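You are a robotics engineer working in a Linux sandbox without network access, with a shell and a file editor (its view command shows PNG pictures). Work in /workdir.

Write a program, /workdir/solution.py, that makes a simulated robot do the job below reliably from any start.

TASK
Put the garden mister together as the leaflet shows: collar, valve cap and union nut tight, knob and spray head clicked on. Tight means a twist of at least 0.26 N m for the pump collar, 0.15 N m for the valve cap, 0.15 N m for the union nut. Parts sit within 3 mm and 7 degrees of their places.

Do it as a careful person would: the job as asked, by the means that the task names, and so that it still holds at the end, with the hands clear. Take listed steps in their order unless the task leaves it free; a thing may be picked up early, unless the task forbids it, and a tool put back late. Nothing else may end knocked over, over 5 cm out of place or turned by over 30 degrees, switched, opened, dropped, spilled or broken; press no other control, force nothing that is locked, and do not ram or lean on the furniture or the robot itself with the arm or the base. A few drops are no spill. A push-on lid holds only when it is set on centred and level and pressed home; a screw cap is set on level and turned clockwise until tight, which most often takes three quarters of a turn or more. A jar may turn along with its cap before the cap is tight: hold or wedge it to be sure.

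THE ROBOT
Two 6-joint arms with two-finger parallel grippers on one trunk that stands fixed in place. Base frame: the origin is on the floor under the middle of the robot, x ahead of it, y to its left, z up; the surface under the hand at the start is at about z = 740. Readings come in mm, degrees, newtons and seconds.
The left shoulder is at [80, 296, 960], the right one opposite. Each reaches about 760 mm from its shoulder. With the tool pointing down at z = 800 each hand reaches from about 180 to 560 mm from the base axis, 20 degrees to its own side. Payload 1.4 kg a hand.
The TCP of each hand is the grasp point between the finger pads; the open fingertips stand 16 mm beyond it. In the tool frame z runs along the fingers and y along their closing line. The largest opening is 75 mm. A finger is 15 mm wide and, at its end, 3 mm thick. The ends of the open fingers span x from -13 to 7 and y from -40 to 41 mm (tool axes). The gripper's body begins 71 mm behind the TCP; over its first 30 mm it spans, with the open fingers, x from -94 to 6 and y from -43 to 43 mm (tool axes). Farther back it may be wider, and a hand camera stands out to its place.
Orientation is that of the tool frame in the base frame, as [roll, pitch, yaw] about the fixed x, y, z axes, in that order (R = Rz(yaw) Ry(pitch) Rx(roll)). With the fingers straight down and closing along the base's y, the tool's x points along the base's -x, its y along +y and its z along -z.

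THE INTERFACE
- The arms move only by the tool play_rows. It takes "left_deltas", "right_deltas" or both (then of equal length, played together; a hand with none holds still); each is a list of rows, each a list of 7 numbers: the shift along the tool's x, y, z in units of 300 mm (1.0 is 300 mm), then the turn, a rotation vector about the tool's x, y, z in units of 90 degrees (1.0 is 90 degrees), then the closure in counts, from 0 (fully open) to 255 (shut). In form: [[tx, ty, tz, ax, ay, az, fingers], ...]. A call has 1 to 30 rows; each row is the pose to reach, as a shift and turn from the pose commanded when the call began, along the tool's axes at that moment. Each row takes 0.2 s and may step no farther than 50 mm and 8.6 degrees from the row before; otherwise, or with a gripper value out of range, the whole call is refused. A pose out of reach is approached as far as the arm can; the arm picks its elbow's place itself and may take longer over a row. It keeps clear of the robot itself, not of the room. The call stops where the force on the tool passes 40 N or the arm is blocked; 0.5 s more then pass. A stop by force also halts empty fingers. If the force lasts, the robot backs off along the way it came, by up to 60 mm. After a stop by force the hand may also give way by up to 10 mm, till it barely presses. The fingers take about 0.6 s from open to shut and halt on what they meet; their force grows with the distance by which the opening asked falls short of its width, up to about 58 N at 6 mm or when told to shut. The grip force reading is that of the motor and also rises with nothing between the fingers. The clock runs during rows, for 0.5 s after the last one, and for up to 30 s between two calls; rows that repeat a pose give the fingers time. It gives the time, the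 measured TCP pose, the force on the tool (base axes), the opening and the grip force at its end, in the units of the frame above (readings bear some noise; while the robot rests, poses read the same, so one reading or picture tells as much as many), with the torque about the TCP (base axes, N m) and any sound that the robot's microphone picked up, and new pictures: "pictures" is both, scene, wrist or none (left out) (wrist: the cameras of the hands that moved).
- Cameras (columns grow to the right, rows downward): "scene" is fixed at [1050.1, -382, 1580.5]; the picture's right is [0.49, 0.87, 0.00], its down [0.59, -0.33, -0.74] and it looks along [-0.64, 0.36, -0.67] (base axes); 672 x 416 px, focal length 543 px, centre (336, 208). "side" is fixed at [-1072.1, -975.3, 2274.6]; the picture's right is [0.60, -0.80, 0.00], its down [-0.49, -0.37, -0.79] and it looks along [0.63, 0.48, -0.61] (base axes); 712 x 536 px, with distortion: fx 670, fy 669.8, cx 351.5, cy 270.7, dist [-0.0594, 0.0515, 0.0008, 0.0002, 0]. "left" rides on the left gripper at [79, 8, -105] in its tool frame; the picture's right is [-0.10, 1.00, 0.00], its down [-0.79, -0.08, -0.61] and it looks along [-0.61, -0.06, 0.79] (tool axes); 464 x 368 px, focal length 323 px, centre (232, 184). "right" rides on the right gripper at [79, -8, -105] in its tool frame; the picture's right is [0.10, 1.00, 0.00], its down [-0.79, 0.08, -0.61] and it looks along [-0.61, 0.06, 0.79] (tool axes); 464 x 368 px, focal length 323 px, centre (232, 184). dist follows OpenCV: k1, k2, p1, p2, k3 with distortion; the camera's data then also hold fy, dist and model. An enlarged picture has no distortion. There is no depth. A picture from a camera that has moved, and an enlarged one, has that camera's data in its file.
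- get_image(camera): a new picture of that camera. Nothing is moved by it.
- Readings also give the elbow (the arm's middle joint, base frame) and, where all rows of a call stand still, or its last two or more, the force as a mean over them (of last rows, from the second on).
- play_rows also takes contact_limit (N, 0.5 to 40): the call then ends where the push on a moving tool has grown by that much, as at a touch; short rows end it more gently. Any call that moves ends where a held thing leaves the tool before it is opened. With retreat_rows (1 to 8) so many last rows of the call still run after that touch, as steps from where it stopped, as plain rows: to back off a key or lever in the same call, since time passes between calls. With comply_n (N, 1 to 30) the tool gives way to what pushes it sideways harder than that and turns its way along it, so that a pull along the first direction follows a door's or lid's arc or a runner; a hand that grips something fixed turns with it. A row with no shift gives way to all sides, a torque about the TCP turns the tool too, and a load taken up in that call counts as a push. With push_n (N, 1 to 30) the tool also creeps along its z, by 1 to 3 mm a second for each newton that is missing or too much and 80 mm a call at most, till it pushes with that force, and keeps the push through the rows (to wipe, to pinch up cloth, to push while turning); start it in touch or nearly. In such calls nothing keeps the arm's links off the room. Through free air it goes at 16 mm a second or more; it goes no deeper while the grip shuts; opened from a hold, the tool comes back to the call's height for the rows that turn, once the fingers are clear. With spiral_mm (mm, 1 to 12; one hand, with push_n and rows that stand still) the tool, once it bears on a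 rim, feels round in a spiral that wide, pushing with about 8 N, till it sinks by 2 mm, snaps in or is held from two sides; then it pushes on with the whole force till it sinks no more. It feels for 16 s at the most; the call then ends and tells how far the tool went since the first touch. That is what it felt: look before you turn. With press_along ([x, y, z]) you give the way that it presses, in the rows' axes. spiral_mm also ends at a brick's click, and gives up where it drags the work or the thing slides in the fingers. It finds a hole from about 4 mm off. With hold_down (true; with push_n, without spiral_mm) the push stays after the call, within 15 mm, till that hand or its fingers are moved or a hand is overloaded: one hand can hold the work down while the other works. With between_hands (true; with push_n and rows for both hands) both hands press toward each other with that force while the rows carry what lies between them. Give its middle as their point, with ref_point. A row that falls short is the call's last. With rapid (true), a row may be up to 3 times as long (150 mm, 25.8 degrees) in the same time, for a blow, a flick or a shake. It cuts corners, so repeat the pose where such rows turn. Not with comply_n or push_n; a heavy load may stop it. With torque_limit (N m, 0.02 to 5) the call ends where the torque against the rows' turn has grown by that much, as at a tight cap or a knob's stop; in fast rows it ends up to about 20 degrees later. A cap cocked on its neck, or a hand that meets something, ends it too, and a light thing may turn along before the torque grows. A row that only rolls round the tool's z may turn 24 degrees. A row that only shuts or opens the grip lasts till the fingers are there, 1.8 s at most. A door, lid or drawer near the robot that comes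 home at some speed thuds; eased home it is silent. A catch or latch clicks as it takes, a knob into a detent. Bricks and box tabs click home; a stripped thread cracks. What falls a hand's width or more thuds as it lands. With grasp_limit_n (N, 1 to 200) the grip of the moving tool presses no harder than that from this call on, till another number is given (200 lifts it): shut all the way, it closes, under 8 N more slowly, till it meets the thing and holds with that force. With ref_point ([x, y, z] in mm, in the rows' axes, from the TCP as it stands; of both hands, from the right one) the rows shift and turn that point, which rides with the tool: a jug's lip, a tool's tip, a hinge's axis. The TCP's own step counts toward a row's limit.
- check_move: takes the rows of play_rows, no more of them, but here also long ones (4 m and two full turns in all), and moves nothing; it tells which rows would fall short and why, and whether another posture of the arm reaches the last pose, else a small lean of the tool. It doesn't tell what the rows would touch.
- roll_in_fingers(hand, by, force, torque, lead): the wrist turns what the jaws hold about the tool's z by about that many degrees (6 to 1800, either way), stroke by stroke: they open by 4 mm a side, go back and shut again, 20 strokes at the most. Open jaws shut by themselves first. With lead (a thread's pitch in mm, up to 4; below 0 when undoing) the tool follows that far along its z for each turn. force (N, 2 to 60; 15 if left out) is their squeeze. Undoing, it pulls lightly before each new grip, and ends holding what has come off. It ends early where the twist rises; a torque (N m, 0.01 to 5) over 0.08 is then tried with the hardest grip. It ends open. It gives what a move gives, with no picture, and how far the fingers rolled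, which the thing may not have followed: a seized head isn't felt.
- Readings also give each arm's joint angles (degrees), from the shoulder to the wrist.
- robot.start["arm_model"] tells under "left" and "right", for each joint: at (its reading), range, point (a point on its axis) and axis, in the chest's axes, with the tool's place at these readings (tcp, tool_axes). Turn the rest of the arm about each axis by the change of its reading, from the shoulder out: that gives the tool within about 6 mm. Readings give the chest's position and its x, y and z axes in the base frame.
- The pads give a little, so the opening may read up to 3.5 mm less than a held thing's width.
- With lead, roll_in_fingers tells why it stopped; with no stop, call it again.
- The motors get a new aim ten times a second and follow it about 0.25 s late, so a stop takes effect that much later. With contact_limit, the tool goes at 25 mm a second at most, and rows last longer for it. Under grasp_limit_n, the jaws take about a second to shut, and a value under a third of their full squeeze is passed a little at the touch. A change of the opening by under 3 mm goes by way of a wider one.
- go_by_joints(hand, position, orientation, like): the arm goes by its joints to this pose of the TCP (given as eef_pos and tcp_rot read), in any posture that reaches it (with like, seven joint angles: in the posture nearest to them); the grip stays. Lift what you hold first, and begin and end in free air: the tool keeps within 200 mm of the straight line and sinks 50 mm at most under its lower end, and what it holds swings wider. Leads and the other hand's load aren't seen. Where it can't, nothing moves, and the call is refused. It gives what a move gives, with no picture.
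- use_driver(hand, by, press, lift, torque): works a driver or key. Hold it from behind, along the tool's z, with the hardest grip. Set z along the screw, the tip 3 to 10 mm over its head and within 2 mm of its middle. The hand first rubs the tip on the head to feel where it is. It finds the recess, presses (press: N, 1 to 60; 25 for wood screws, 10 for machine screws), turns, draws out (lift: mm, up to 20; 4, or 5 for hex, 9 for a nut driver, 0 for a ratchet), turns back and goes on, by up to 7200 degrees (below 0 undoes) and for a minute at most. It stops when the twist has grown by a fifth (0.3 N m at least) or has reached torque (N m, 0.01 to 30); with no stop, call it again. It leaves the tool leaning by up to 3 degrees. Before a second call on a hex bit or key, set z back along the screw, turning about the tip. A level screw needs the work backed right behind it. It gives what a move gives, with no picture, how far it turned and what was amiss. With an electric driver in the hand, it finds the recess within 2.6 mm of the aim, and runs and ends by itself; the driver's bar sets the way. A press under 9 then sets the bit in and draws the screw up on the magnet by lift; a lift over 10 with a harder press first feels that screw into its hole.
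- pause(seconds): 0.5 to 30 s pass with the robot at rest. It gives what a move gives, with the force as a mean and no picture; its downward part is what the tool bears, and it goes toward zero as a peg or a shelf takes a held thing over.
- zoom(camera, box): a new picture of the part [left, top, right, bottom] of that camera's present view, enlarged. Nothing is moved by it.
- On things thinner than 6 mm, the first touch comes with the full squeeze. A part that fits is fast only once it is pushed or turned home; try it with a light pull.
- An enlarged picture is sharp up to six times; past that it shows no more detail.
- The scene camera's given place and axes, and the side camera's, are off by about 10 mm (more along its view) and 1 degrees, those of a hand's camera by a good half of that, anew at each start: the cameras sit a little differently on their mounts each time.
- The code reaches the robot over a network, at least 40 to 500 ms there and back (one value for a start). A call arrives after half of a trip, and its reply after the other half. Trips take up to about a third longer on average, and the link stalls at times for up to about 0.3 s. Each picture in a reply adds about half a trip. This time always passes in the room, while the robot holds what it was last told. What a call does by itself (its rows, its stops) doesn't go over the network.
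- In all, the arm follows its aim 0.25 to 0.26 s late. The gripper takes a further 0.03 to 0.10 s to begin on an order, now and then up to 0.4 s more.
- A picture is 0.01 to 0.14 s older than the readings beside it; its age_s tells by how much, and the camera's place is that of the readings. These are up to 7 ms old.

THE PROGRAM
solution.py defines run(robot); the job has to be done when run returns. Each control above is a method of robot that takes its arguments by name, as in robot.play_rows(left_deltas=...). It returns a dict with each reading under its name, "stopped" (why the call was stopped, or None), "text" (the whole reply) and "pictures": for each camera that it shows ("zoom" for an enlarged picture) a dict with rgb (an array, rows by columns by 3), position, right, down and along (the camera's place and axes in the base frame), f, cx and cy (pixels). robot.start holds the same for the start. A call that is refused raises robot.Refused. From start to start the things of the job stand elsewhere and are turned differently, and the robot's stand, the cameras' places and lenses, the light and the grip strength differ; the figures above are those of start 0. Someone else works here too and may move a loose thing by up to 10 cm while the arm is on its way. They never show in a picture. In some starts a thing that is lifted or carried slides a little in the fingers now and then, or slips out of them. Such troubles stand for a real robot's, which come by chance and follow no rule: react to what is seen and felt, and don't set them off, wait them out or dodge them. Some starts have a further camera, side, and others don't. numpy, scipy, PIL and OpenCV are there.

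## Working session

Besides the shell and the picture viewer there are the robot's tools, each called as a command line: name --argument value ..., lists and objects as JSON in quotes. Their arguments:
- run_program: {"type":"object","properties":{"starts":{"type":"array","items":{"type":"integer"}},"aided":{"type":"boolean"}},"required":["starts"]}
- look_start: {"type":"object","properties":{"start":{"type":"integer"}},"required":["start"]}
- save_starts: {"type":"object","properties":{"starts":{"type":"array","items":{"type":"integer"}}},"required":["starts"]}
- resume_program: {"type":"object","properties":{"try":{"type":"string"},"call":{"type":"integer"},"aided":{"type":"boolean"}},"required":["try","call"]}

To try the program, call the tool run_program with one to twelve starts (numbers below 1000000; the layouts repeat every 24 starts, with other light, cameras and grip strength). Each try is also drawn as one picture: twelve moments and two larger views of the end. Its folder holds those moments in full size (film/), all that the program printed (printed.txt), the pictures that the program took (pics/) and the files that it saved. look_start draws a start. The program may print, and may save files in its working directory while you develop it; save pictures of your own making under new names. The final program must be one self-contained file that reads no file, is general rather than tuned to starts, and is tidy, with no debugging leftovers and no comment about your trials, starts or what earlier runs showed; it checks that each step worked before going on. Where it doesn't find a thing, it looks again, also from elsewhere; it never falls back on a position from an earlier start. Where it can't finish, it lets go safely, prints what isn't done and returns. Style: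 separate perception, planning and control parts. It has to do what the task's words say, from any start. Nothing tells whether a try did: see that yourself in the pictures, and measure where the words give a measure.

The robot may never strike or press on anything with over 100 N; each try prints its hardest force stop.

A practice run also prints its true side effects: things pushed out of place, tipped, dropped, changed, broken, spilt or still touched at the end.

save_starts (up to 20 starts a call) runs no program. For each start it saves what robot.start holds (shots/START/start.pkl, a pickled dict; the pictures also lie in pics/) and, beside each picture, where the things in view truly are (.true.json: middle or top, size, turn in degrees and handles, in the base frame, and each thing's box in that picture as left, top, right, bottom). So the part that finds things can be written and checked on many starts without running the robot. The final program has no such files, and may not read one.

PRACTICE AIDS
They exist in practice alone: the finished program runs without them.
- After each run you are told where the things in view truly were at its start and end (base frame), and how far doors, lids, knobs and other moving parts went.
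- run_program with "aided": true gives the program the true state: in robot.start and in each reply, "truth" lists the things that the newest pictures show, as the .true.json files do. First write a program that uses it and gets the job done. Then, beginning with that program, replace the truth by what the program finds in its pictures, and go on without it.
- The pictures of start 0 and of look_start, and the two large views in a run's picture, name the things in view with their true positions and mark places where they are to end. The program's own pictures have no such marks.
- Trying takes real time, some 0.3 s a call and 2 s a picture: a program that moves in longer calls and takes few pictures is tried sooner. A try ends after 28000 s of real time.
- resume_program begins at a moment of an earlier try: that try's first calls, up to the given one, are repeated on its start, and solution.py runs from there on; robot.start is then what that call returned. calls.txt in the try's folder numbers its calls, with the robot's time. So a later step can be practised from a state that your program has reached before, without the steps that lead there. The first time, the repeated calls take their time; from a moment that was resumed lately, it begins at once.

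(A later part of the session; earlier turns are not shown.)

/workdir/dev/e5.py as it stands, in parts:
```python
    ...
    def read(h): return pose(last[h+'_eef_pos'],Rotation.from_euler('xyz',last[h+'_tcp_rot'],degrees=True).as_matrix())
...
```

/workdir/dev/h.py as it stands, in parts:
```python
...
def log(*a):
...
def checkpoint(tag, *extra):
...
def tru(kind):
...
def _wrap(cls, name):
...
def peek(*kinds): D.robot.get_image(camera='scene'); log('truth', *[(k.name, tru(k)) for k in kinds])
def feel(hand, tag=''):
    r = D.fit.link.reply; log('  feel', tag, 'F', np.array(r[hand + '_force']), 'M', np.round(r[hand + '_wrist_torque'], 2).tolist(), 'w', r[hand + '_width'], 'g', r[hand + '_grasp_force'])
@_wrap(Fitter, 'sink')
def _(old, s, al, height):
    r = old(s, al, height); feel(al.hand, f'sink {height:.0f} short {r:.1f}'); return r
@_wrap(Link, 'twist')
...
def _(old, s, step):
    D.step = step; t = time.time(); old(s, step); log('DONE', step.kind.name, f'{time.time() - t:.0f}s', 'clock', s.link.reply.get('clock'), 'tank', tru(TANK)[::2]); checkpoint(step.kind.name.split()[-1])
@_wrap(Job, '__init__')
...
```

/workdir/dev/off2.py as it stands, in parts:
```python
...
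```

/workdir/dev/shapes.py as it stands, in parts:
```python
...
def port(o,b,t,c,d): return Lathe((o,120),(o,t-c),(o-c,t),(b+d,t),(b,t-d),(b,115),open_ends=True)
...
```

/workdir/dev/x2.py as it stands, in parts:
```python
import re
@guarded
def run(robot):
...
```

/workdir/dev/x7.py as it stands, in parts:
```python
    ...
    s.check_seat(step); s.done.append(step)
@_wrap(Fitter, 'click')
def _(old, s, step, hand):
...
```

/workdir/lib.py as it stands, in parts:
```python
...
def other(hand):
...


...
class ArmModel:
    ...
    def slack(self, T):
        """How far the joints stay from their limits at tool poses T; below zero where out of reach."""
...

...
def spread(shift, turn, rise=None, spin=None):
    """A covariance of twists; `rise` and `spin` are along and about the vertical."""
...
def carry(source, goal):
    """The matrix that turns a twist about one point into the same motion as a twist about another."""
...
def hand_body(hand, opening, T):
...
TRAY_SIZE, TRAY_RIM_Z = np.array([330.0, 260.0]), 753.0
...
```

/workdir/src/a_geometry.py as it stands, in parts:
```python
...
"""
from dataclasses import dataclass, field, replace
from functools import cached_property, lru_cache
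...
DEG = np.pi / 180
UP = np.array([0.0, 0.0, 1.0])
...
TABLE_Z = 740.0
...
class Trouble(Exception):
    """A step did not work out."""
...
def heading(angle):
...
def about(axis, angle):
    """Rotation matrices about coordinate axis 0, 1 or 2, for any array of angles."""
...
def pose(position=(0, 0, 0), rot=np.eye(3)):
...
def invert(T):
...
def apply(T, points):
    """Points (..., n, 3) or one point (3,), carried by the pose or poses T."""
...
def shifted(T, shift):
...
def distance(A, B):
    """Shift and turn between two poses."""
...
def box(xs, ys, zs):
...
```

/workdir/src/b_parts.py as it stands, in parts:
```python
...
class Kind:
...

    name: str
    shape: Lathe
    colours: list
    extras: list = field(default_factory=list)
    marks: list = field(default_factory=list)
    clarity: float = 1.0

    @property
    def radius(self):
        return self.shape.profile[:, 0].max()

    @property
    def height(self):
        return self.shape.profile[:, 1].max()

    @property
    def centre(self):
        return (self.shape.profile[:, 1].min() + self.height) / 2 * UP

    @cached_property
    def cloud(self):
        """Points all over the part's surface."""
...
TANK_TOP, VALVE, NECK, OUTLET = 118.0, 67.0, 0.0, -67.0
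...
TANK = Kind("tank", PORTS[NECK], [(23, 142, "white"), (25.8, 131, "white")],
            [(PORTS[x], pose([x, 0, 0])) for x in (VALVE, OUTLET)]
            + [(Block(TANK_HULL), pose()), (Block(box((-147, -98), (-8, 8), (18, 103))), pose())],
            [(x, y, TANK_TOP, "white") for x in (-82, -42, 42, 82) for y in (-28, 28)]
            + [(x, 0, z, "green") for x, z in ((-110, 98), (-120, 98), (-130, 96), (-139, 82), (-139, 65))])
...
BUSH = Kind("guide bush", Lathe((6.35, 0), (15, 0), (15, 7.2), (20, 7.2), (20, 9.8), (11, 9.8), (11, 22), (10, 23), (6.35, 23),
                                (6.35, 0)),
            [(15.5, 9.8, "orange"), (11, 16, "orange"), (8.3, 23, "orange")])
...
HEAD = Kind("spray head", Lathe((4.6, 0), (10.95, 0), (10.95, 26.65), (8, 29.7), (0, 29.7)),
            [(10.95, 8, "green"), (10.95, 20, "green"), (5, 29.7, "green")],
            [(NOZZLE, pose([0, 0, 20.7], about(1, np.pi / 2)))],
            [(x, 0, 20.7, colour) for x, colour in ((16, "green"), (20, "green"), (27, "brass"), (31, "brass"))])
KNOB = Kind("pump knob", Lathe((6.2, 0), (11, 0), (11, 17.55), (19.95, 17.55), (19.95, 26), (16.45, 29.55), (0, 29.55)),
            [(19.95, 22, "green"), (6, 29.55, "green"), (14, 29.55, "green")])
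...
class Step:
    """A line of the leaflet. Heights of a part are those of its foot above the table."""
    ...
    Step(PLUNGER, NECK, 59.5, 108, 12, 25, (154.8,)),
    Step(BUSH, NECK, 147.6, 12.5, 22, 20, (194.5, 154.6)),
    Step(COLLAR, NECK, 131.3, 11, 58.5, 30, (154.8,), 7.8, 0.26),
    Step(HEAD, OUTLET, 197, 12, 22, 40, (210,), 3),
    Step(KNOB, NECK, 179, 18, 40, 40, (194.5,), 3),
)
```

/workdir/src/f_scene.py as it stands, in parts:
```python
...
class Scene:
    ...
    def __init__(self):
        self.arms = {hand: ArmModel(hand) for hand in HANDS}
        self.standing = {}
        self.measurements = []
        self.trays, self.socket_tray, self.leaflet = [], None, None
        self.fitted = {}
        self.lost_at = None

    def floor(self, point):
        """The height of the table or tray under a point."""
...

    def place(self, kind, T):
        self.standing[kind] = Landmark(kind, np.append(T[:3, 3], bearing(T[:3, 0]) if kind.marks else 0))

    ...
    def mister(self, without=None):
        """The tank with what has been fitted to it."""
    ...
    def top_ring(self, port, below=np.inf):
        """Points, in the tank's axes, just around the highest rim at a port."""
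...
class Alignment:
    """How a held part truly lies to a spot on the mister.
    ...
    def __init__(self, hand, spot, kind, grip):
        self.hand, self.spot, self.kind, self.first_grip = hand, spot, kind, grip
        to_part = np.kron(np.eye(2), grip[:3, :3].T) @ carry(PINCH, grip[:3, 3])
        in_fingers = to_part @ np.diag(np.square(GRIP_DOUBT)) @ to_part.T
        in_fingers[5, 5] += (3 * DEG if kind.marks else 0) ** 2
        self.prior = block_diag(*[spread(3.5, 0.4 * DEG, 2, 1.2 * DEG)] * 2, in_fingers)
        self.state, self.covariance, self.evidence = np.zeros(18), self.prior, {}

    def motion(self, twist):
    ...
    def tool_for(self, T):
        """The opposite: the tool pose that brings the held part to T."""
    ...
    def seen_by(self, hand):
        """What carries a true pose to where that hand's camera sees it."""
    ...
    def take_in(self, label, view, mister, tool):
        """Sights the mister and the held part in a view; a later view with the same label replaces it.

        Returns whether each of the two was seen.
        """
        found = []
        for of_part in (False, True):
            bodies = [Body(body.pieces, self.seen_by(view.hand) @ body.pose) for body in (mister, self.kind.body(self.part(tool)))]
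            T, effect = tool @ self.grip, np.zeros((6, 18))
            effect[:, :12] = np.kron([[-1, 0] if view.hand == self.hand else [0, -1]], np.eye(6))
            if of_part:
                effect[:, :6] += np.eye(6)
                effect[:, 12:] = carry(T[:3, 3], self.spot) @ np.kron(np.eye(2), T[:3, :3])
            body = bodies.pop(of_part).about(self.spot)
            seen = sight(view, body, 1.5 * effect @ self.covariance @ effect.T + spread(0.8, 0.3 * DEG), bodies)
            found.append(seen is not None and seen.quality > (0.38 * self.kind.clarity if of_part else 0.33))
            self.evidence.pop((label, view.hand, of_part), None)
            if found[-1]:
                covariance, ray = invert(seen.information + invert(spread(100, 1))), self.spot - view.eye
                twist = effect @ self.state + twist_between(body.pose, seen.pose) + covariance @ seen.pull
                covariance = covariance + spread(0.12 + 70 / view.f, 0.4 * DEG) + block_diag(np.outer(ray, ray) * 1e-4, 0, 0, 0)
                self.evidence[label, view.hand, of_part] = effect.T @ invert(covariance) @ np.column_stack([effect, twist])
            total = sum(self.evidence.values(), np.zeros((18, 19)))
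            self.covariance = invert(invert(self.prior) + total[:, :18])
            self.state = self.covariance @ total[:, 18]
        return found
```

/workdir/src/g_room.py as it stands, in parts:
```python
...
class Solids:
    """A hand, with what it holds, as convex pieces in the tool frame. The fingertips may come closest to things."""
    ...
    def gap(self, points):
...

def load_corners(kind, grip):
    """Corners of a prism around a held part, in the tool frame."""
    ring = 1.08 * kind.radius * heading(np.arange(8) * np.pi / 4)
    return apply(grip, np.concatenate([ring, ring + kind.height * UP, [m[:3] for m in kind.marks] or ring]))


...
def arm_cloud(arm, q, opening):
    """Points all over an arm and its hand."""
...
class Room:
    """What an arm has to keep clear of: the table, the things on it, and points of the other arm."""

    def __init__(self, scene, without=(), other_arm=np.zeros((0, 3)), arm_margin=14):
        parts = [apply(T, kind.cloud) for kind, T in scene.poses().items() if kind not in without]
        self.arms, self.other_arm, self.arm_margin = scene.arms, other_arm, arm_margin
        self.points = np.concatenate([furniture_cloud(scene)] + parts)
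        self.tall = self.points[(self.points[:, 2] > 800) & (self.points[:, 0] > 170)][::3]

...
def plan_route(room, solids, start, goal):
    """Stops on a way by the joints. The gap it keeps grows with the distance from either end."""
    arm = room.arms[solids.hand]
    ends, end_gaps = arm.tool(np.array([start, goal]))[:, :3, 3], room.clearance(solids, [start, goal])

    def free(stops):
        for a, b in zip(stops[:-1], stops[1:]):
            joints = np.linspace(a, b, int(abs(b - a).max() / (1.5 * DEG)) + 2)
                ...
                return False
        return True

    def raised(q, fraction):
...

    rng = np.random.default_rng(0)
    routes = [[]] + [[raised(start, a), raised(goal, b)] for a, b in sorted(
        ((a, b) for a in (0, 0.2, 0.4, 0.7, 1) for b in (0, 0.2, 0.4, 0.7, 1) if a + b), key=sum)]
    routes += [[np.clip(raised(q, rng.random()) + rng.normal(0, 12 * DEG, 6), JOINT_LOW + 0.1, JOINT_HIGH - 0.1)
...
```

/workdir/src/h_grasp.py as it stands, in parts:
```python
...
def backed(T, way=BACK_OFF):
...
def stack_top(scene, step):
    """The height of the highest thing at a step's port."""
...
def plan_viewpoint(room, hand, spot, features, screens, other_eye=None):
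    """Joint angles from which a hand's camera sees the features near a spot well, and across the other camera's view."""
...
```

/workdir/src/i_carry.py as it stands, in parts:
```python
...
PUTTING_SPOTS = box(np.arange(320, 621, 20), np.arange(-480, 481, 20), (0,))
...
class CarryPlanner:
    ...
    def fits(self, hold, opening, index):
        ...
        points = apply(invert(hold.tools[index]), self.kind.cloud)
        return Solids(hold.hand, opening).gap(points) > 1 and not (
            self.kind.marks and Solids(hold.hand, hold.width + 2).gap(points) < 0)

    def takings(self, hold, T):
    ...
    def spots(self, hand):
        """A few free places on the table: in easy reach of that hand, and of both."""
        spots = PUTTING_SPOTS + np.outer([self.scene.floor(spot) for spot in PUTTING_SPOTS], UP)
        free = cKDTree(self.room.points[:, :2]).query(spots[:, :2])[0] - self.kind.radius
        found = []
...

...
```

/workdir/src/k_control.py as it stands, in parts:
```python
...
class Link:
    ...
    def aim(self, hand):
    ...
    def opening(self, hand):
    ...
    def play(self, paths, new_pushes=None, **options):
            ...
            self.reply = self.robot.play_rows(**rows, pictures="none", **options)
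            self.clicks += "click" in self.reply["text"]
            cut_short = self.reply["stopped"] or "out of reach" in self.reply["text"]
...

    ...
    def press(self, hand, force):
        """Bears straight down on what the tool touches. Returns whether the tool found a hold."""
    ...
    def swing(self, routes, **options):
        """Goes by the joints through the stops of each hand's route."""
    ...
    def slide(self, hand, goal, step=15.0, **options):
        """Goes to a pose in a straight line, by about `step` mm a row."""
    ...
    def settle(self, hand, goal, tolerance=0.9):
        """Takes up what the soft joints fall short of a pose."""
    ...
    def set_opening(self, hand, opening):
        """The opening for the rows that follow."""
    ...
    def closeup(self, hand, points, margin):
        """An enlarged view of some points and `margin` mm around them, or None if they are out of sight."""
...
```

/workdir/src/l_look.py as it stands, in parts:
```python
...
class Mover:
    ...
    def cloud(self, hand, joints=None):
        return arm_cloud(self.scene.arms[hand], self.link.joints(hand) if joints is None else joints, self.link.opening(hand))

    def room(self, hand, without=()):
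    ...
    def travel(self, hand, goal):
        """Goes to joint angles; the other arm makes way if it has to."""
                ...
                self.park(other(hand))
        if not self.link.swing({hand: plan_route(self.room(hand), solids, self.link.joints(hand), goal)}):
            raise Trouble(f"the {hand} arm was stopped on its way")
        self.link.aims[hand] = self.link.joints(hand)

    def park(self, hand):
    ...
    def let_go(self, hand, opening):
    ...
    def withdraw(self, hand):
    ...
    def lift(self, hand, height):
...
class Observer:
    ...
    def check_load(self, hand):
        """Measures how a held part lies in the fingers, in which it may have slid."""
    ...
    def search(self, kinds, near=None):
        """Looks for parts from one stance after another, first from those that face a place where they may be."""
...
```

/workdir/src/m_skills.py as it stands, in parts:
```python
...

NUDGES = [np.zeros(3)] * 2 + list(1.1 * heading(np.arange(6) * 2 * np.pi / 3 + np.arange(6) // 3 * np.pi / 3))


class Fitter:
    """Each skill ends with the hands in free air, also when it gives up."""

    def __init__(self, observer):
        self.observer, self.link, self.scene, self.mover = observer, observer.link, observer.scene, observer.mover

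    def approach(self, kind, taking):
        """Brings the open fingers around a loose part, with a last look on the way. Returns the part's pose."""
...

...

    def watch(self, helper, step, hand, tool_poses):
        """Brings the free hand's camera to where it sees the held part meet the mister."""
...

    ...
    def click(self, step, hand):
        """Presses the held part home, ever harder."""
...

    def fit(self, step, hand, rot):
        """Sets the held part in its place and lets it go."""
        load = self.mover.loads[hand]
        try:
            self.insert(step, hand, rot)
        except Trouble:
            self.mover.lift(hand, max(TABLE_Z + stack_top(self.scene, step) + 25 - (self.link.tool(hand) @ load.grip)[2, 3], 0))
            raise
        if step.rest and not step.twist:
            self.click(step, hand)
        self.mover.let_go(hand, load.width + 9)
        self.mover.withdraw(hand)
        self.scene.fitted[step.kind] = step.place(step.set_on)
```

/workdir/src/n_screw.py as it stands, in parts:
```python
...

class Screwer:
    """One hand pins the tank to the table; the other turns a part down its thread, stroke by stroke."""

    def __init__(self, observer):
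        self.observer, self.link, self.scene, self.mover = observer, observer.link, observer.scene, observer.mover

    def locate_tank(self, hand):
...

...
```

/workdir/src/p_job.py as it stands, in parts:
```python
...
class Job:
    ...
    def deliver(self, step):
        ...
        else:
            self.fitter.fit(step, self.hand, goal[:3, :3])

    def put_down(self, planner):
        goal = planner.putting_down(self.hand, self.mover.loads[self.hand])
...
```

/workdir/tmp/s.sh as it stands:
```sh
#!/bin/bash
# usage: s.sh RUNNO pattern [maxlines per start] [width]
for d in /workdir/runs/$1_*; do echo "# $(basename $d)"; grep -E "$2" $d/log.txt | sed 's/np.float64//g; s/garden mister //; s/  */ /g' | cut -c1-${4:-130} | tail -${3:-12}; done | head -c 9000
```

```bash
cd /workdir && grep -h '!!' runs/03[0-2]_*/log.txt | sed 's/^\[[0-9]*\] *//; s/[0-9.]\+/N/g' | cut -c1-220 | sort | uniq -c | sort -rn | head -20; ls runs/032_start1 | head -30; tmp/s.sh 032 "DONE|TROUBLE" 22 110
```

```text
      4 !! stopped in row N (left hand): the torque grew by the amount asked; the commanded pose is now the measured one []
      4 !! stopped in row N (left hand): the force on the tool changed by as much as was asked; the commanded pose now lies on the row's line, as far along as the tool got []
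      3 !! stopped in row N (right hand): the force on the tool changed by as much as was asked; the commanded pose now lies on the row's line, as far along as the tool got []
      3 !! None ['left hand out of reach, approached as far as the arm can: row N (row N: the arm would meet the other arm; short by N mm and N degrees)']
      3 !! None ['heard: snap']
      2 !! stopped in row N (right hand): the torque grew by the amount asked; the commanded pose is now the measured one []
      2 !! stopped in row N (left hand): the force on the tool passed its limit at N N (the readings are from after the stop); the commanded pose is now the measured one ['stops so far: N, the hardest at N N']
      2 !! None ["left hand out of reach, approached as far as the arm can: row N (row N: the arm can't take that pose from this posture; short by N mm and N degree", 'stops so far: N, the hardest at N N']
      1 !! stopped in row N (right hand): the held thing left the tool; the commanded pose is now the measured one []
      1 !! stopped in row N (right hand): the arm was blocked; the commanded pose is now the measured one ['stops so far: N']
      1 !! None ['heard: thud, thud, thud']
      1 !! None ['heard: thud']
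      1 !! None ['heard: snap', 'stops so far: N, the hardest at N N']
      1 !! None ["left hand out of reach, approached as far as the arm can: row N (row N: the arm can't take that pose from this posture; short by N mm and N degree"]
calls.txt
ck_barrel.pkl
ck_bush.pkl
ck_cap.pkl
ck_collar.pkl
ck_head.pkl
ck_knob.pkl
ck_nut.pkl
ck_pin.pkl
ck_pipe.pkl
ck_plunger.pkl
ck_seal.pkl
ck_spring.pkl
ck_survey.pkl
ck_tube.pkl
film
film.png
log.txt
ov
pics
printed.txt
solution.py
# 032_start0
[98] DONE valve pin 58s clock 201.6 tank ([437.0, 165.0, 811.0], 14.0)
[164] DONE valve spring 96s clock 328.4 tank ([437.0, 165.0, 811.0], 14.0)
[200] DONE valve cap 47s clock 392.2 tank ([438.0, 165.0, 811.0], 13.0)
[232] TROUBLE the dip tube and the tank do not show as expected ([393.0, 158.0, 932.0], [873.0, 991.0], -20.0,
[254] DONE dip tube 102s clock 502.8 tank ([435.0, 165.0, 811.0], 13.0)
[290] DONE riser pipe 55s clock 569.1 tank ([435.0, 165.0, 811.0], 13.0)
[336] DONE union nut 85s clock 651.0 tank ([435.0, 164.0, 811.0], 13.0)
[367] DONE neck seal 60s clock 719.3 tank ([435.0, 164.0, 811.0], 13.0)
[400] DONE pump barrel 59s clock 787.2 tank ([435.0, 164.0, 811.0], 13.0)
[431] DONE pump plunger 51s clock 837.5 tank ([435.0, 164.0, 811.0], 13.0)
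[471] DONE guide bush 82s clock 917.9 tank ([435.0, 164.0, 811.0], 13.0)
[521] DONE pump collar 89s clock 1004.4 tank ([435.0, 164.0, 811.0], 13.0)
[550] TROUBLE the spray head is not where it was ([469.0, 24.0, 755.0], [740.0, 770.0], 37.0, 0)
[600] TROUBLE the spray head does not sit in its place ([399.0, 144.0, 952.0], [936.0, 967.0], 27.0, 1)
[639] DONE spray head 287s clock 1249.9 tank ([424.0, 162.0, 811.0], 13.0)
[679] DONE pump knob 88s clock 1322.5 tank ([431.0, 160.0, 811.0], 13.0)
# 032_start1
[94] DONE valve pin 62s clock 193.1 tank ([585.0, -2.0, 811.0], -78.0)
[146] DONE valve spring 71s clock 277.8 tank ([585.0, -3.0, 811.0], -78.0)
[179] DONE valve cap 54s clock 340.8 tank ([585.0, -3.0, 811.0], -78.0)
[224] TROUBLE the dip tube and the tank do not show as expected ([572.0, 33.0, 930.0], [870.0, 989.0], -63.0, 
[249] DONE dip tube 110s clock 475.2 tank ([586.0, -1.0, 811.0], -80.0)
[285] DONE riser pipe 56s clock 544.1 tank ([586.0, -1.0, 811.0], -80.0)
[352] DONE union nut 101s clock 653.8 tank ([586.0, -1.0, 811.0], -80.0)
[461] DONE neck seal 164s clock 901.5 tank ([586.0, -1.0, 811.0], -80.0)
[515] DONE pump barrel 96s clock 997.0 tank ([586.0, 0.0, 811.0], -80.0)
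[549] DONE pump plunger 59s clock 1069.4 tank ([586.0, 0.0, 811.0], -80.0)
[629] DONE guide bush 159s clock 1212.1 tank ([587.0, -1.0, 811.0], -80.0)
[661] TROUBLE the right arm was stopped on its way ([388.0, 64.0, 755.0], [740.0, 770.0], -158.0, 0)
[697] DONE pump collar 124s clock 1372.1 tank ([587.0, -1.0, 811.0], -80.0)
[761] DONE spray head 183s clock 1519.0 tank ([589.0, -1.0, 811.0], -81.0)
[808] DONE pump knob 94s clock 1609.4 tank ([596.0, 1.0, 811.0], -80.0)
# 032_start10
[90] DONE valve pin 47s clock 164.7 tank ([479.0, 29.0, 811.0], 155.0)
[130] DONE valve spring 55s clock 230.3 tank ([479.0, 29.0, 811.0], 155.0)
[164] DONE valve cap 49s clock 287.8 tank ([478.0, 28.0, 811.0], 155.0)
[223] TROUBLE the dip tube and the tank do not show as expected ([514.0, 13.0, 938.0], [879.0, 998.0], -71.0, 
[261] TROUBLE the dip tube and the tank do not show as expected ([510.0, 13.0, 935.0], [876.0, 994.0], -71.0, 
[297] TROUBLE the dip tube and the tank do not show as expected ([513.0, 16.0, 940.0], [881.0, 999.0], -61.0, 
[321] TROUBLE the dip tube and the tank do not show as expected ([512.0, 14.0, 937.0], [878.0, 996.0], -65.0, 
[324] TROUBLE the left arm was stopped on its way ([511.0, 13.0, 955.0], [896.0, 1014.0], -65.0, 3)
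[326] TROUBLE the left arm was stopped on its way ([511.0, 13.0, 955.0], [896.0, 1014.0], -65.0, 3)
[328] TROUBLE the left arm was stopped on its way ([511.0, 13.0, 956.0], [897.0, 1015.0], -65.0, 3)
[328] TROUBLE the dip tube could not be fitted ([511.0, 13.0, 956.0], [897.0, 1015.0], -65.0, 3)
[343] TROUBLE the dip tube is not where it was ([345.0, 598.0, 7.0], [-8.0, 22.0], -168.0, 87)
# 032_start6
[86] DONE valve pin 36s clock 157.8 tank ([568.0, 52.0, 811.0], -91.0)
[123] DONE valve spring 43s clock 206.5 tank ([569.0, 53.0, 811.0], -90.0)
[167] DONE valve cap 57s clock 263.5 tank ([569.0, 53.0, 811.0], -90.0)
[205] DONE dip tube 50s clock 320.6 tank ([569.0, 53.0, 811.0], -91.0)
[236] DONE riser pipe 43s clock 369.4 tank ([569.0, 53.0, 811.0], -90.0)
[257] TROUBLE the union nut is not where it was ([349.0, -68.0, 13.0], [0.0, 25.0], -139.0, 0)
[264] TROUBLE there is no way to bring the union nut to the mister ([349.0, -68.0, 13.0], [0.0, 25.0], -139.0,
[264] TROUBLE there is no way to bring the union nut to the mister ([349.0, -68.0, 13.0], [0.0, 25.0], -139.0,
[264] TROUBLE there is no way to bring the union nut to the mister ([349.0, -68.0, 13.0], [0.0, 25.0], -139.0,
[264] TROUBLE there is no way to bring the union nut to the mister ([349.0, -68.0, 13.0], [0.0, 25.0], -139.0,
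[264] TROUBLE there is no way to bring the union nut to the mister ([349.0, -68.0, 13.0], [0.0, 25.0], -139.0,
[264] TROUBLE there is no way to bring the union nut to the mister ([349.0, -68.0, 13.0], [0.0, 25.0], -139.0,
[264] TROUBLE the union nut could not be fitted ([349.0, -68.0, 13.0], [0.0, 25.0], -139.0, 0)
```

```bash
cd /workdir && awk -F'[][]' '$2>=164 && $2<=224' runs/032_start10/log.txt | sed 's/np.float64//g; s/  */ /g' | cut -c1-200 | head -60
```

```text
[164] SEAT valve cap 0.72/0.9 [ 0.2 -0. 5.1] true 5.1 0 
[164] DONE valve cap 49s clock 287.8 tank ([478.0, 28.0, 811.0], 155.0)
[164] checkpoint cap
[164] ===== dip tube ('right', 40, 0, -2.1, True)
[166] inspect right dip tube [ 615.3 -236.2 744. ] 0.70/0.8 [0.8 2.6 1.8]
[168] inspect right dip tube [ 615.6 -233.7 745.8] 0.71/0.8 [-0.3 0.7 0.1]
[173] grip right 17.4 {'grasp_limit_n': 25} 23.1 [-0.4 -0.2 -0.8]
[175] load dip tube 0.70/0.6 0.68/0.6 [ 0.2 0.1 -0.5] [ 0.2 -1.2 -0.2] w 17.1 true ([616.0, -228.0, 847.0], [788.0, 905.0], -87.0, 1)
[178] load dip tube 0.77/0.6 0.73/0.6 [ 0.3 0.1 -0.1] [-0. 0.2 0. ] w 17.1 true ([512.0, 13.0, 954.0], [895.0, 1013.0], -72.0, 1)
[179] align None right none 0.75/0.6 [0. 0. 0. 0. 0. 0.] [0. 0. 0. 0. 0. 0.] [-0.5 -0.1 0. -0. 0.1 0. ]
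[180] align None left 0.61/0.4 0.76/0.8 [-2.4 -2.3 -1.2 0. 0.1 -0. ] [-1.5 0.5 -0.8 0.2 0.1 -0.5] [-1.5 -0.2 -0.2 -0.1 0.6 0. ]
[185] align 878.8 left 0.63/0.3 0.61/0.2 [-1.6 -1.2 -2.3 0.1 -0.1 -0.3] [-1.8 -1.3 -1.6 0.2 0.1 -0.4] [-1.6 -0.2 -0.8 -0.1 0.9 0.2]
[190] align 878.8 left 0.69/0.3 0.58/0.2 [-3.2 -0.3 -2.7 0.1 0.1 -0. ] [-1.9 -1.4 -1.7 0.2 0. -0.4] [-0.9 -0.1 -0.8 -0. 0.4 -0. ]
[193] align 878.8 left 0.69/0.3 0.63/0.2 [-3.2 -0.2 -2.9 0.1 0.1 0. ] [-1.9 -1.4 -1.7 0.2 0. -0.4] [-0.9 -0.1 -0.8 -0. 0.4 -0. ]
[197] feel sink 129 short 4.1 F [-2. -1.5 -0.9] M [0.01, -0.01, 0.0] w 17.1 g 22.4
[203] align 878.8 left 0.70/0.3 0.48/0.1 [-5.8 0.5 -2.3 0.2 0.5 -0.5] [-2.1 -2.1 -1.9 0.2 -0.2 -0.2] [-0.1 -0. -0.5 0. -0.3 -0. ]
[207] align 878.8 left 0.72/0.3 0.55/0.2 [-6. -0.4 -2.4 0.1 0.5 0.2] [-2.1 -1.8 -1.7 0.2 -0.2 -0.4] [-0.1 -0. -0.4 0. -0.3 0.1]
[212] align 878.8 left 0.70/0.3 0.51/0.2 [-4.6 -2. -2.4 0.1 0.3 0.2] [-2.1 -1.4 -1.5 0.3 -0.1 -0.5] [-0.9 -0.2 -0.4 -0.1 0.1 -0. ]
[215] align 878.8 left 0.70/0.3 0.58/0.2 [-4.1 -1.7 -2.6 0.1 0.3 0.1] [-2. -1.4 -1.6 0.2 -0.1 -0.5] [-1.1 -0.2 -0.5 -0.1 0.3 -0.1]
[219] feel sink 129 short 5.7 F [1.6 0.8 5.1] M [-0.02, 0.06, 0.04] w 17.1 g 22.9
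[223] align 878.8 left 0.72/0.3 0.20/0.2 [-2.9 -3. -1.5 0. 0. -0. ] [-2.1 -1.4 -1.6 0.3 0. -0.6] [-1.6 -0.2 -0.2 -0.1 0.6 0. ]
[223] TROUBLE the dip tube and the tank do not show as expected ([514.0, 13.0, 938.0], [879.0, 998.0], -71.0, 5)
```

```bash
cd /workdir && ls runs/032_start10/ov | awk -F_ '$1>=180 && $1<=224' | tr '\n' ' '
```

```text
0180_5.jpg 0185_6.jpg 0190_7.jpg 0193_8.jpg 0203_9.jpg 0207_0.jpg 0212_1.jpg 0215_2.jpg 0223_3.jpg 
```

```bash
cd /workdir && awk -F'[][]' '$2>=318 && $2<=345' runs/032_start10/log.txt | sed 's/np.float64//g; s/  */ /g' | cut -c1-220 | head -30; sed -n 322,330p runs/032_start10/calls.txt | cut -c1-200; cat tmp/ck.py; cat tmp/t22.py; cat tmp/t11.py
```

```text
[321] align 878.8 left 0.67/0.3 0.18/0.1 [-2.5 0.4 -2.7 0. 0.1 -0.1] [-1.6 -0.9 -2.3 0.4 0. -0.4] [-3.3 -0.2 -0.6 -0.1 2.1 0. ]
[321] TROUBLE the dip tube and the tank do not show as expected ([512.0, 14.0, 937.0], [878.0, 996.0], -65.0, 3)
[324] !! None ['left hand out of reach, approached as far as the arm can: row 28 (row 28: the arm would meet the other arm; short by 7.0 mm and 4.0 degrees)']
[324] TROUBLE the left arm was stopped on its way ([511.0, 13.0, 955.0], [896.0, 1014.0], -65.0, 3)
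[326] !! None ['left hand out of reach, approached as far as the arm can: row 1 (row 1: the arm would meet the other arm; short by 3.0 mm and 2.0 degrees)']
[326] TROUBLE the left arm was stopped on its way ([511.0, 13.0, 955.0], [896.0, 1014.0], -65.0, 3)
[328] !! None ['left hand out of reach, approached as far as the arm can: row 2 (row 2: the arm would meet the other arm; short by 6.0 mm and 5.0 degrees)']
[328] TROUBLE the left arm was stopped on its way ([511.0, 13.0, 956.0], [897.0, 1015.0], -65.0, 3)
[328] TROUBLE the dip tube could not be fitted ([511.0, 13.0, 956.0], [897.0, 1015.0], -65.0, 3)
[331] load dip tube 0.68/0.6 0.69/0.6 [-0.1 0.1 1.6] [ 0.1 5. -0.2] w 17.1 true ([315.0, 163.0, 827.0], [768.0, 886.0], -30.0, 5)
[337] !! None ['heard: thud, thud, thud']
[338] MOVED dip tube [351.0, 462.0, 13.0] -> [345.0, 598.0, 7.0] tilt 87
[339] inspect right dip tube [320. 160. 740.] 0.12/0.7 REJECT
[340] inspect right dip tube [320. 160. 740.] 0.25/0.7 REJECT
[342] inspect right dip tube [568.4 313.2 742. ] 0.35/1.0 REJECT
[343] inspect right dip tube [726.6 454. 742. ] 0.35/1.0 REJECT
[343] TROUBLE the dip tube is not where it was ([345.0, 598.0, 7.0], [-8.0, 22.0], -168.0, 87)
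322 504.7 s play_rows
323 506.2 s play_rows
324 513.0 s play_rows
325 514.5 s play_rows
326 515.6 s play_rows
327 517.1 s play_rows
328 518.3 s play_rows
329 529.4 s play_rows
330 534.8 s play_rows
import sys,os,json,pickle,io,re,glob,time
sys.path.insert(0,'/workdir')
from lib import *
import lib
from PIL import Image
np.set_printoptions(suppress=True,linewidth=200,precision=1)
class Up(pickle.Unpickler):
    def persistent_load(s,p): return None if p[0]=='robot' else KINDS[p[1]] if p[0]=='kind' else STEPS[p[1]] if p[0]=='step' else getattr(lib,p[1])
def load(path): return Up(open(path,'rb')).load()[1]
def pic(d,n,name='zoom'):
    f=glob.glob(f'{d}/pics/{n:03d}_{name}*.png')[0]; j=json.load(open(f[:-3]+'json')); j['rgb']=np.array(Image.open(f).convert('RGB')); return j
from t11 import *
for s in map(int,sys.argv[1:]):
    scene=truescene(s); out=[]; t=time.time()
    for st in STEPS:
        for leg in range(3):
            t1=time.time(); c=plan_taking(scene,st,not leg); nm=st.kind.name.split()[-1][:4]
            if not c: out.append(nm+':NONE'); break
            tilt=np.arccos(-c.tool[2,2])/DEG; roll=np.arcsin(c.tool[2,1])/DEG
            load=Load(st.kind,invert(c.tool),c.width,c.final); P=CarryPlanner(scene,st)
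            goal=P.placing(c.hand,load) if c.final else P.putting_down(c.hand,load)
            if goal is None: out.append(nm+':NOGOAL'); break
            if c.score<-3.5 or not c.final or leg: out.append(f"{nm}:{c.hand[0]}{tilt:.0f}"+(f'r{roll:.0f}w{c.width}' if abs(roll)>1 else '')+f' {c.score:.1f}'+('' if c.final else f'->{goal[:2,3].round()} {time.time()-t1:.0f}s'))
            if c.final: break
            scene.place(st.kind,goal)
        del scene.standing[st.kind]; scene.fitted[st.kind]=st.place()
    print(s,f'{time.time()-t:.0f}s',' | '.join(out),flush=True)
import sys; sys.path.insert(0,'/workdir/dev')
from off2 import *
import os
def truescene(s):
    f=f'/workdir/tmp/furn{s}.pkl'
    scene,V,Z,TP=load10(s)
    if not os.path.exists(f):
        F=[Finder(v) for v in V]; calibrate(scene,F,[h for x in F for h in hints_in(x,KINDS)])
        pickle.dump(({h:a.errors for h,a in scene.arms.items()},scene.trays,scene.leaflet,{k.name:m.state for k,m in scene.standing.items()}),open(f,'wb'))
    e,scene.trays,scene.leaflet,st=pickle.load(open(f,'rb'))
    m=np.median([st[k.name][:3]-TP[k][:3,3] for k in KINDS if k.name in st],0)*[1,1,0]
    for h in HANDS: scene.arms[h].errors=e[h]
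    for k in KINDS:
        scene.place(k,shifted(TP[k],m))
        if k.name in st and np.linalg.norm(st[k.name][:2]-scene.standing[k].state[:2])<8: scene.standing[k].state[:2]=st[k.name][:2]
        else: print('   off',k.name)
    scene.socket_tray=scene.trays[1]
    return scene
if __name__=='__main__':
  for s in map(int,sys.argv[1:]):
    scene=truescene(s); out=[]; t=time.time()
    for st in STEPS:
        g=plan_grasp(scene,st); out.append(st.kind.name.split()[-1][:4]+':'+(f'{g.hand[0]}{g.tilt/DEG:.0f}/{g.score:.1f}' if g else 'NONE'))
        del scene.standing[st.kind]; scene.fitted[st.kind]=st.place()
    print(s,f'{time.time()-t:.0f}s',' '.join(out),flush=True)
```

```bash
cd /workdir && cp -r src tmp/src_ctx6 && python3 - <<'EOF'
import re
def sub(path, old, new, count=1):
    s = open(path).read(); assert s.count(old) >= 1, (path, old); open(path, 'w').write(s.replace(old, new, count))

# parts
sub('src/b_parts.py', 'Step(BUSH, NECK, 147.6, 12.5,', 'Step(BUSH, NECK, 147.6, 14,')
sub('src/b_parts.py', 'Step(HEAD, OUTLET, 197, 12, 22, 40, (210,), 3)', 'Step(HEAD, OUTLET, 196.3, 12, 22, 40, (210,), 6)')
sub('src/b_parts.py', 'Step(KNOB, NECK, 179, 18, 40, 40, (194.5,), 3)', 'Step(KNOB, NECK, 178, 18, 40, 40, (194.5,), 5)')

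# alignment
sub('src/f_scene.py', '''        self.prior = block_diag(*[spread(3.5, 0.4 * DEG, 2, 1.2 * DEG)] * 2, in_fingers)
        self.state, self.covariance, self.evidence = np.zeros(18), self.prior, {}
''', '''        self.doubts = [spread(3.5, 0.4 * DEG, 2, 1.2 * DEG)] * 2 + [in_fingers]
        self.state, self.covariance = np.zeros(18), np.zeros((18, 18))
        self.loosen(1, 1, 1)

    def loosen(self, *shares):
        """Goes on from what is known now, with these shares of the first doubt added to the three twists."""
        self.covariance = self.covariance + block_diag(*(share ** 2 * doubt for share, doubt in zip(shares, self.doubts)))
        self.prior, self.evidence = invert(self.covariance) @ np.column_stack([np.eye(18), self.state]), {}

    def effect(self, hand, tool=None):
        """How the unknowns move the mister in a hand's picture; given the holding tool's pose, the held part."""
        effect = np.kron([[-1.0, 0, 0] if hand == self.hand else [0, -1.0, 0]], np.eye(6))
        if tool is not None:
            T = tool @ self.grip
            effect[:, :6] += np.eye(6)
            effect[:, 12:] = carry(T[:3, 3], self.spot) @ np.kron(np.eye(2), T[:3, :3])
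        return effect

    def doubt(self, tool):
        """How unsure the part's place over the spot is, in the worst direction."""
        effect = (self.effect(self.hand, tool) - self.effect(self.hand))[:2]
        return np.sqrt(np.linalg.eigvalsh(effect @ self.covariance @ effect.T).max())
''')
sub('src/f_scene.py', '''        Returns whether each of the two was seen.
''', '''        Returns how well each of the two was seen, which is 0 if not at all.
''')
sub('src/f_scene.py', '''            T, effect = tool @ self.grip, np.zeros((6, 18))
            effect[:, :12] = np.kron([[-1, 0] if view.hand == self.hand else [0, -1]], np.eye(6))
            if of_part:
                effect[:, :6] += np.eye(6)
                effect[:, 12:] = carry(T[:3, 3], self.spot) @ np.kron(np.eye(2), T[:3, :3])
            body = bodies.pop(of_part).about(self.spot)
''', '''            effect, body = self.effect(view.hand, tool if of_part else None), bodies.pop(of_part).about(self.spot)
''')
sub('src/f_scene.py', '''            found.append(seen is not None and seen.quality > (0.38 * self.kind.clarity if of_part else 0.33))
''', '''            found.append(seen.quality if seen and seen.quality > (0.38 * self.kind.clarity if of_part else 0.33) else 0)
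''')
sub('src/f_scene.py', '''            total = sum(self.evidence.values(), np.zeros((18, 19)))
            self.covariance = invert(invert(self.prior) + total[:, :18])
''', '''            total = sum(self.evidence.values(), self.prior)
            self.covariance = invert(total[:, :18])
''')
sub('src/f_scene.py', '''        self.lost_at = None
''', '''        self.lost_at = None
        self.arm_margin = 16.0  # the gap to keep between the arms; it grows where the robot wants more
''')
sub('src/f_scene.py', '''    def place(self, kind, T):''', '''    def on_the_table(self, points, margin):
        """Whether points are sure to be over the table, which reaches at least from tray to tray."""
        corners = np.concatenate([apply(T, box(*np.outer(TRAY_SIZE, [-0.5, 0.5]), [0])) for T in self.trays])
        sides = ConvexHull(corners[:, :2]).equations
        return (points[..., :2] @ sides[:, :2].T + sides[:, 2]).max(-1) < -margin

    def place(self, kind, T):''')

# room
sub('src/g_room.py', 'other_arm=np.zeros((0, 3)), arm_margin=14):', 'other_arm=np.zeros((0, 3)), arm_margin=None):')
sub('src/g_room.py', 'self.arms, self.other_arm, self.arm_margin = scene.arms, other_arm, arm_margin', 'self.arms, self.other_arm, self.arm_margin = scene.arms, other_arm, arm_margin or scene.arm_margin')
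sub('src/g_room.py', '''    rng = np.random.default_rng(0)
    routes = [[]] + [[raised(start, a), raised(goal, b)] for a, b in sorted(
''', '''    def lifted(q, height):
        T = shifted(arm.tool(q), height * UP)
        return [arm.joints(T)] if height and arm.slack(T) > 0 else []

    rng, climb = np.random.default_rng(0), ends[1, 2] - ends[0, 2]
    routes = [[]] + [lifted(start, max(climb, 0) + a) + lifted(goal, max(-climb, 0) + b)
                     for a, b in ((0, 0), (40, 0), (0, 40), (40, 40), (90, 90))]
    routes += [[raised(start, a), raised(goal, b)] for a, b in sorted(
''')

# carry
sub('src/i_carry.py', '''        return Solids(hold.hand, opening).gap(points) > 1 and not (
            self.kind.marks and Solids(hold.hand, hold.width + 2).gap(points) < 0)
''', '''        wide = points[abs(points[:, 1]) > hold.width / 2 + (np.inf if self.step.wall else 1.2)]
        return solids_of(hold.hand, opening).gap(points) > 1 and solids_of(hold.hand, 0).gap(wide * [1, 0, 1] + [0, 1, 0]) > 2.5
''')
sub('src/i_carry.py', '''        spots = PUTTING_SPOTS + np.outer([self.scene.floor(spot) for spot in PUTTING_SPOTS], UP)
''', '''        spots = PUTTING_SPOTS[self.scene.on_the_table(PUTTING_SPOTS, 15 + self.kind.radius)]
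        spots = spots + np.outer([self.scene.floor(spot) for spot in spots], UP)
''')
sub('src/g_room.py', '''def load_corners(kind, grip):''', '''solids_of = lru_cache(maxsize=100)(Solids)


def load_corners(kind, grip):''')
for f in ('src/h_grasp.py', 'src/i_carry.py', 'src/n_screw.py'):
    s = open(f).read(); open(f, 'w').write(s.replace('Solids(', 'solids_of('))

# link
sub('src/k_control.py', '''self.clicks += "click" in self.reply["text"]''', '''self.clicks += bool(re.search("heard:.*(snap|click)", self.reply["text"]))''')
sub('src/a_geometry.py', 'from dataclasses', 'import re\nfrom dataclasses')

# mover
sub('src/l_look.py', '''        return arm_cloud(self.scene.arms[hand], self.link.joints(hand) if joints is None else joints, self.link.opening(hand))
''', '''        """Points all over an arm and what it holds."""
        arm, load, joints = self.scene.arms[hand], self.loads[hand], self.link.joints(hand) if joints is None else joints
        held = [apply(arm.tool(joints) @ load.grip, load.kind.cloud[::4])] if load else []
        return np.concatenate([arm_cloud(arm, joints, self.link.opening(hand))] + held)
''')
sub('src/l_look.py', '''        if not self.link.swing({hand: plan_route(self.room(hand), solids, self.link.joints(hand), goal)}):
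            raise Trouble(f"the {hand} arm was stopped on its way")
        self.link.aims[hand] = self.link.joints(hand)
''', '''        start = self.link.joints(hand)
        route = plan_route(self.room(hand), solids, start, goal)
        if not self.link.swing({hand: route}):
            if "other arm" in self.link.reply["text"]:
                self.scene.arm_margin += 8
                self.turn_back(hand, np.array([start, *route]))
            raise Trouble(f"the {hand} arm was stopped on its way")
        self.link.aims[hand] = self.link.joints(hand)

    def turn_back(self, hand, stops):
        """Returns from somewhere on a route to its start."""
        away = np.linalg.norm(stops - self.link.joints(hand), axis=1)
        leg = (away[:-1] + away[1:] - np.linalg.norm(np.diff(stops, axis=0), axis=1)).argmin()
        self.link.swing({hand: stops[leg::-1]})
''')

# skills
s = open('src/m_skills.py').read()
head, tail = s[:s.index('    def watch(self')], None
head = head.replace('''NUDGES = [np.zeros(3)] * 2 + list(1.1 * heading(np.arange(6) * 2 * np.pi / 3 + np.arange(6) // 3 * np.pi / 3))


class Fitter:''', '''NUDGES = [np.zeros(3)] * 3 + list(1.1 * heading(np.arange(6) * 2 * np.pi / 3 + np.arange(6) // 3 * np.pi / 3))


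class Skill:
    def __init__(self, observer):
        self.observer, self.link, self.scene, self.mover = observer, observer.link, observer.scene, observer.mover


class Insertion(Skill):
    """Lowers a held part into its place. Its own hand's camera and the free hand's watch it from two sides."""

    def __init__(self, observer, step, hand, rot):
        super().__init__(observer)
        self.step, self.kind, self.hand, self.rot = step, step.kind, hand, rot
        self.lookers, self.alignment, self.clicks = [hand], None, self.link.clicks
        self.top = stack_top(self.scene, step)

    @property
    def clicked(self):
        return self.link.clicks > self.clicks

    @property
    def part(self):
        return self.alignment.part(self.link.tool(self.hand))

    def above(self, height):
        """The part's pose with its foot at that height over the port."""
        return pose(apply(self.scene.tank, [self.step.port, 0, height]), self.rot)

    def watch(self, gate):
        """Brings the free hand's camera to where it sees the part meet a gate, across the last camera's view."""
        link, scene, kind, helper, load = self.link, self.scene, self.kind, other(self.hand), self.mover.loads[self.hand]
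        tools = [self.above(height) @ invert(load.grip) for height in (gate + 8, self.top + 25, self.step.seat)]
        held = kind.body(self.above(gate + 8))
        features = [apply(scene.tank, scene.top_ring(self.step.port, gate + 1)),
                    apply(held.pose, kind.cloud[kind.cloud[:, 2] < 12][::3])]
        features += [apply(held.pose, kind.cloud[kind.cloud[:, 0] > 20])] if kind.marks else []
        other_arm = np.concatenate([self.mover.cloud(self.hand, q)
                                    for q in scene.arms[self.hand].joints(np.array(tools + [backed(tools[2])]))])
        last = self.lookers[0]
        eye = ((tools[0] if last == self.hand else link.tool(last)) @ scene.arms[last].mount)[:3, 3]
        joints = plan_viewpoint(Room(scene, (), other_arm), helper, self.above(gate)[:3, 3], features,
                                [scene.mister(), held, hand_body(self.hand, load.width, tools[0])], eye)
        if joints is not None:
            link.set_opening(helper, 3)
            self.mover.travel(helper, joints)
            self.lookers = [helper, self.hand]

    def look(self, alignment, height=None):
        """Looks at where the part's foot meets the mister, at about that height, or else at the whole of both.

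        Returns how well each camera saw the two.
        """
        link, scene, kind, found = self.link, self.scene, self.kind, []
        for hand in self.lookers:
            tool = link.tool(self.hand)
            if height is None:
                points = np.concatenate([apply(scene.tank, TANK.cloud[TANK.cloud[:, 2] > TANK_TOP + 1]),
                                         apply(alignment.part(tool), kind.cloud)])
            else:
                ring = np.append(alignment.spot[:2], height - 5) + max(kind.radius, 12) * heading(np.arange(8) * np.pi / 4)
                points = np.concatenate([ring, ring - 16 * UP, apply(alignment.part(tool), kind.cloud[kind.cloud[:, 2] < 28])])
            view = link.closeup(hand, apply(alignment.seen_by(hand), points), 6)
            found.append(alignment.take_in(height, view, scene.mister(), tool) if view else [0, 0])
        return np.array(found)

    def require(self, found):
        if not found.any(0).all():
            raise Trouble(f"the {self.kind.name} and the tank do not show as expected")

    def first_look(self):
        """A part that is not round may have turned as it was gripped, so several turns are tried."""
        grip, spot = self.observer.check_load(self.hand).grip, self.above(self.step.gates[0])[:3, 3]
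        guesses = [Alignment(self.hand, spot, self.kind, grip @ pose(rot=about(2, spin * DEG)))
                   for spin in ((0, -7, 7, -14, 14) if self.kind.marks else (0,))]
        found, self.alignment = max(((self.look(guess), guess) for guess in guesses), key=lambda f: f[0][:, 1].sum())
        self.require(found)

    def align(self, goal):
        """Brings the part to a pose on the mister, as the cameras see it."""
        link, hand = self.link, self.hand
        for _ in range(4):
            tool = self.alignment.tool_for(goal)
            link.slide(hand, tool, step=8)
            link.settle(hand, tool)
            self.require(self.look(self.alignment, goal[2, 3]))
            shift, turn = distance(self.part, goal)
            if shift < 1.2 and turn < 1.5 * DEG:
                break
        link.settle(hand, self.alignment.tool_for(goal), 0.7)

    def sink(self, height):
        """Lowers the part's foot to a height. Returns by how much it falls short."""
        link, hand, way = self.link, self.hand, self.part[2, 3] - TABLE_Z - height
        link.slide(hand, shifted(link.aim(hand), -way * UP), step=3 if way < 20 else 5, contact_limit=9)
        return self.part[2, 3] - TABLE_Z - height + 0.3 * max(link.force(hand)[2] - 1.5, 0)

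    def enter(self, gate, height):
        """Takes the foot through a gate. A second viewpoint helps where the first leaves doubt or has misled."""
        for attempt, nudge in enumerate(NUDGES):
            goal = shifted(self.above(gate + 5), nudge)
            self.align(goal)
            if attempt == 2 or attempt < 2 and self.alignment.doubt(self.link.tool(self.hand)) > 0.9:
                self.watch(gate)
                self.alignment.loosen(0.05, 1, 0)
                self.look(self.alignment)
                self.align(goal)
            if self.sink(height) < 3 or self.clicked:
                return
            self.link.slide(self.hand, self.alignment.tool_for(self.above(gate + 6)), step=5)
            self.alignment.loosen(0.05, 0.05, 0.6)
        raise Trouble(f"the {self.kind.name} does not go in")

    def run(self):
        step, link, hand = self.step, self.link, self.hand
        self.mover.travel(hand, self.scene.arms[hand].joints(self.above(self.top + 25) @ invert(self.mover.loads[hand].grip)))
        self.watch(step.gates[0])
        self.first_look()
        if self.top > step.gates[0] + 1:
            link.slide(hand, self.alignment.tool_for(self.above(self.top + 8)), step=8)
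        end = step.seat + step.rest - 1
        for gate in step.gates:
            self.enter(gate, max(gate - 5, end))
        if step.gates[-1] - 5 > end and not self.clicked:
            self.sink(end)
        for force in (8, 14, 20) if step.rest and not step.twist else ():
            if not self.clicked:
                link.press(hand, force)


class Fitter(Skill):''').replace('''    def __init__(self, observer):
        self.observer, self.link, self.scene, self.mover = observer, observer.link, observer.scene, observer.mover

    def approach''', '''    def approach''')
head += '''    def fit(self, step, hand, rot):
        """Sets the held part in its place and lets it go. Returns whether it was heard to click."""
        load, insertion = self.mover.loads[hand], Insertion(self.observer, step, hand, rot)
        try:
            insertion.run()
        except Trouble:
            self.mover.lift(hand, max(TABLE_Z + insertion.top + 25 - (self.link.tool(hand) @ load.grip)[2, 3], 0))
            raise
        self.mover.let_go(hand, load.width + 9)
        self.mover.withdraw(hand)
        self.scene.fitted[step.kind] = step.place(step.set_on)
        return insertion.clicked
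'''
open('src/m_skills.py', 'w').write(head)
sub('src/n_screw.py', '''class Screwer:
    """One hand pins the tank to the table; the other turns a part down its thread, stroke by stroke."""

    def __init__(self, observer):
        self.observer, self.link, self.scene, self.mover = observer, observer.link, observer.scene, observer.mover
''', '''class Screwer(Skill):
    """One hand pins the tank to the table; the other turns a part down its thread, stroke by stroke."""
''')
sub('src/p_job.py', '''        else:
            self.fitter.fit(step, self.hand, goal[:3, :3])
''', '''        elif self.fitter.fit(step, self.hand, goal[:3, :3]) and step.clicks:
            self.done.append(step)
''')
sub('src/m_skills.py', 'if step.rest and not step.twist else ():', 'if step.clicks else ():')
sub('src/m_skills.py', 'return self.link.clicks > self.clicks', 'return self.step.clicks and self.link.clicks > self.clicks')
sub('src/p_job.py', ' and step.clicks:', ':')
sub('src/b_parts.py', '''    @property
    def set_on(self):''', '''    @property
    def clicks(self):
        return self.rest > 0 and not self.twist

    @property
    def set_on(self):''')

# harness
sub('dev/h.py', '''@_wrap(Fitter, 'sink')
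def _(old, s, al, height):
    r = old(s, al, height); feel(al.hand, f'sink {height:.0f} short {r:.1f}'); return r''', '''@_wrap(Insertion, 'sink')
def _(old, s, height):
    d = s.alignment.doubt(s.link.tool(s.hand)); r = old(s, height); feel(s.hand, f'sink {height:.0f} short {r:.1f} doubt {d:.2f}'); return r
@_wrap(Insertion, 'watch')
def _(old, s, gate):
    d = s.alignment and s.alignment.doubt(s.link.tool(s.hand)); old(s, gate); log('WATCH', s.kind.name, s.lookers, d and round(d, 2))''')
sub('dev/h.py', """'tank', tru(TANK)[::2]); checkpoint(step.kind.name.split()[-1])""", """'tank', tru(TANK)[::2], (peek(step.kind, TANK) or '') if step.clicks else ''); checkpoint(step.kind.name.split()[-1])""")
s = open('dev/x7.py').read(); open('dev/x7.py', 'w').write(s[:s.index("@_wrap(Fitter, 'click')")])
EOF
./build.sh dev/h.py && cd tmp && export OMP_NUM_THREADS=1 && (timeout 500 python3 t22.py 0 1 2 3 4 5 > a.txt 2>&1 & timeout 500 python3 t22.py 6 7 8 9 10 11 > b.txt 2>&1; wait; cat a.txt b.txt | cut -c1-330)
```

```text
0 39s spri:r0 -0.0->[340. -40.] 6s | spri:l20 -3.0 | head:r0 -0.0->[ 400. -200.] 12s | head:l30 -1.0
1 22s coll:l50 -4.4 | head:r55r49w12.5 -4.7->[440. 100.] 7s | head:l45 -1.5
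2 18s 
3 26s spri:r0 -0.8->[360. -40.] 8s | spri:l20 -3.1
4 40s head:r0 -0.1->[ 360. -260.] 24s | head:r35 -1.4
5 12s 
   off dip tube
6 16s spri:r40 -3.5 | nut:r0 -0.0->[440. -20.] 4s | nut:l40 -1.4
7 19s head:r50 -4.1
8 29s head:r0 -0.0->[360.   0.] 12s | head:l35 -1.2
9 17s head:r45 -4.2
10 40s head:r10 -0.4->[ 380. -100.] 15s | head:r40 -1.5 | knob:l60r-49w40 -8.2->[520. 380.] 5s | knob:l25 -0.9
11 46s head:r25 -0.8->[ 380. -180.] 25s | head:l30 -1.0
```

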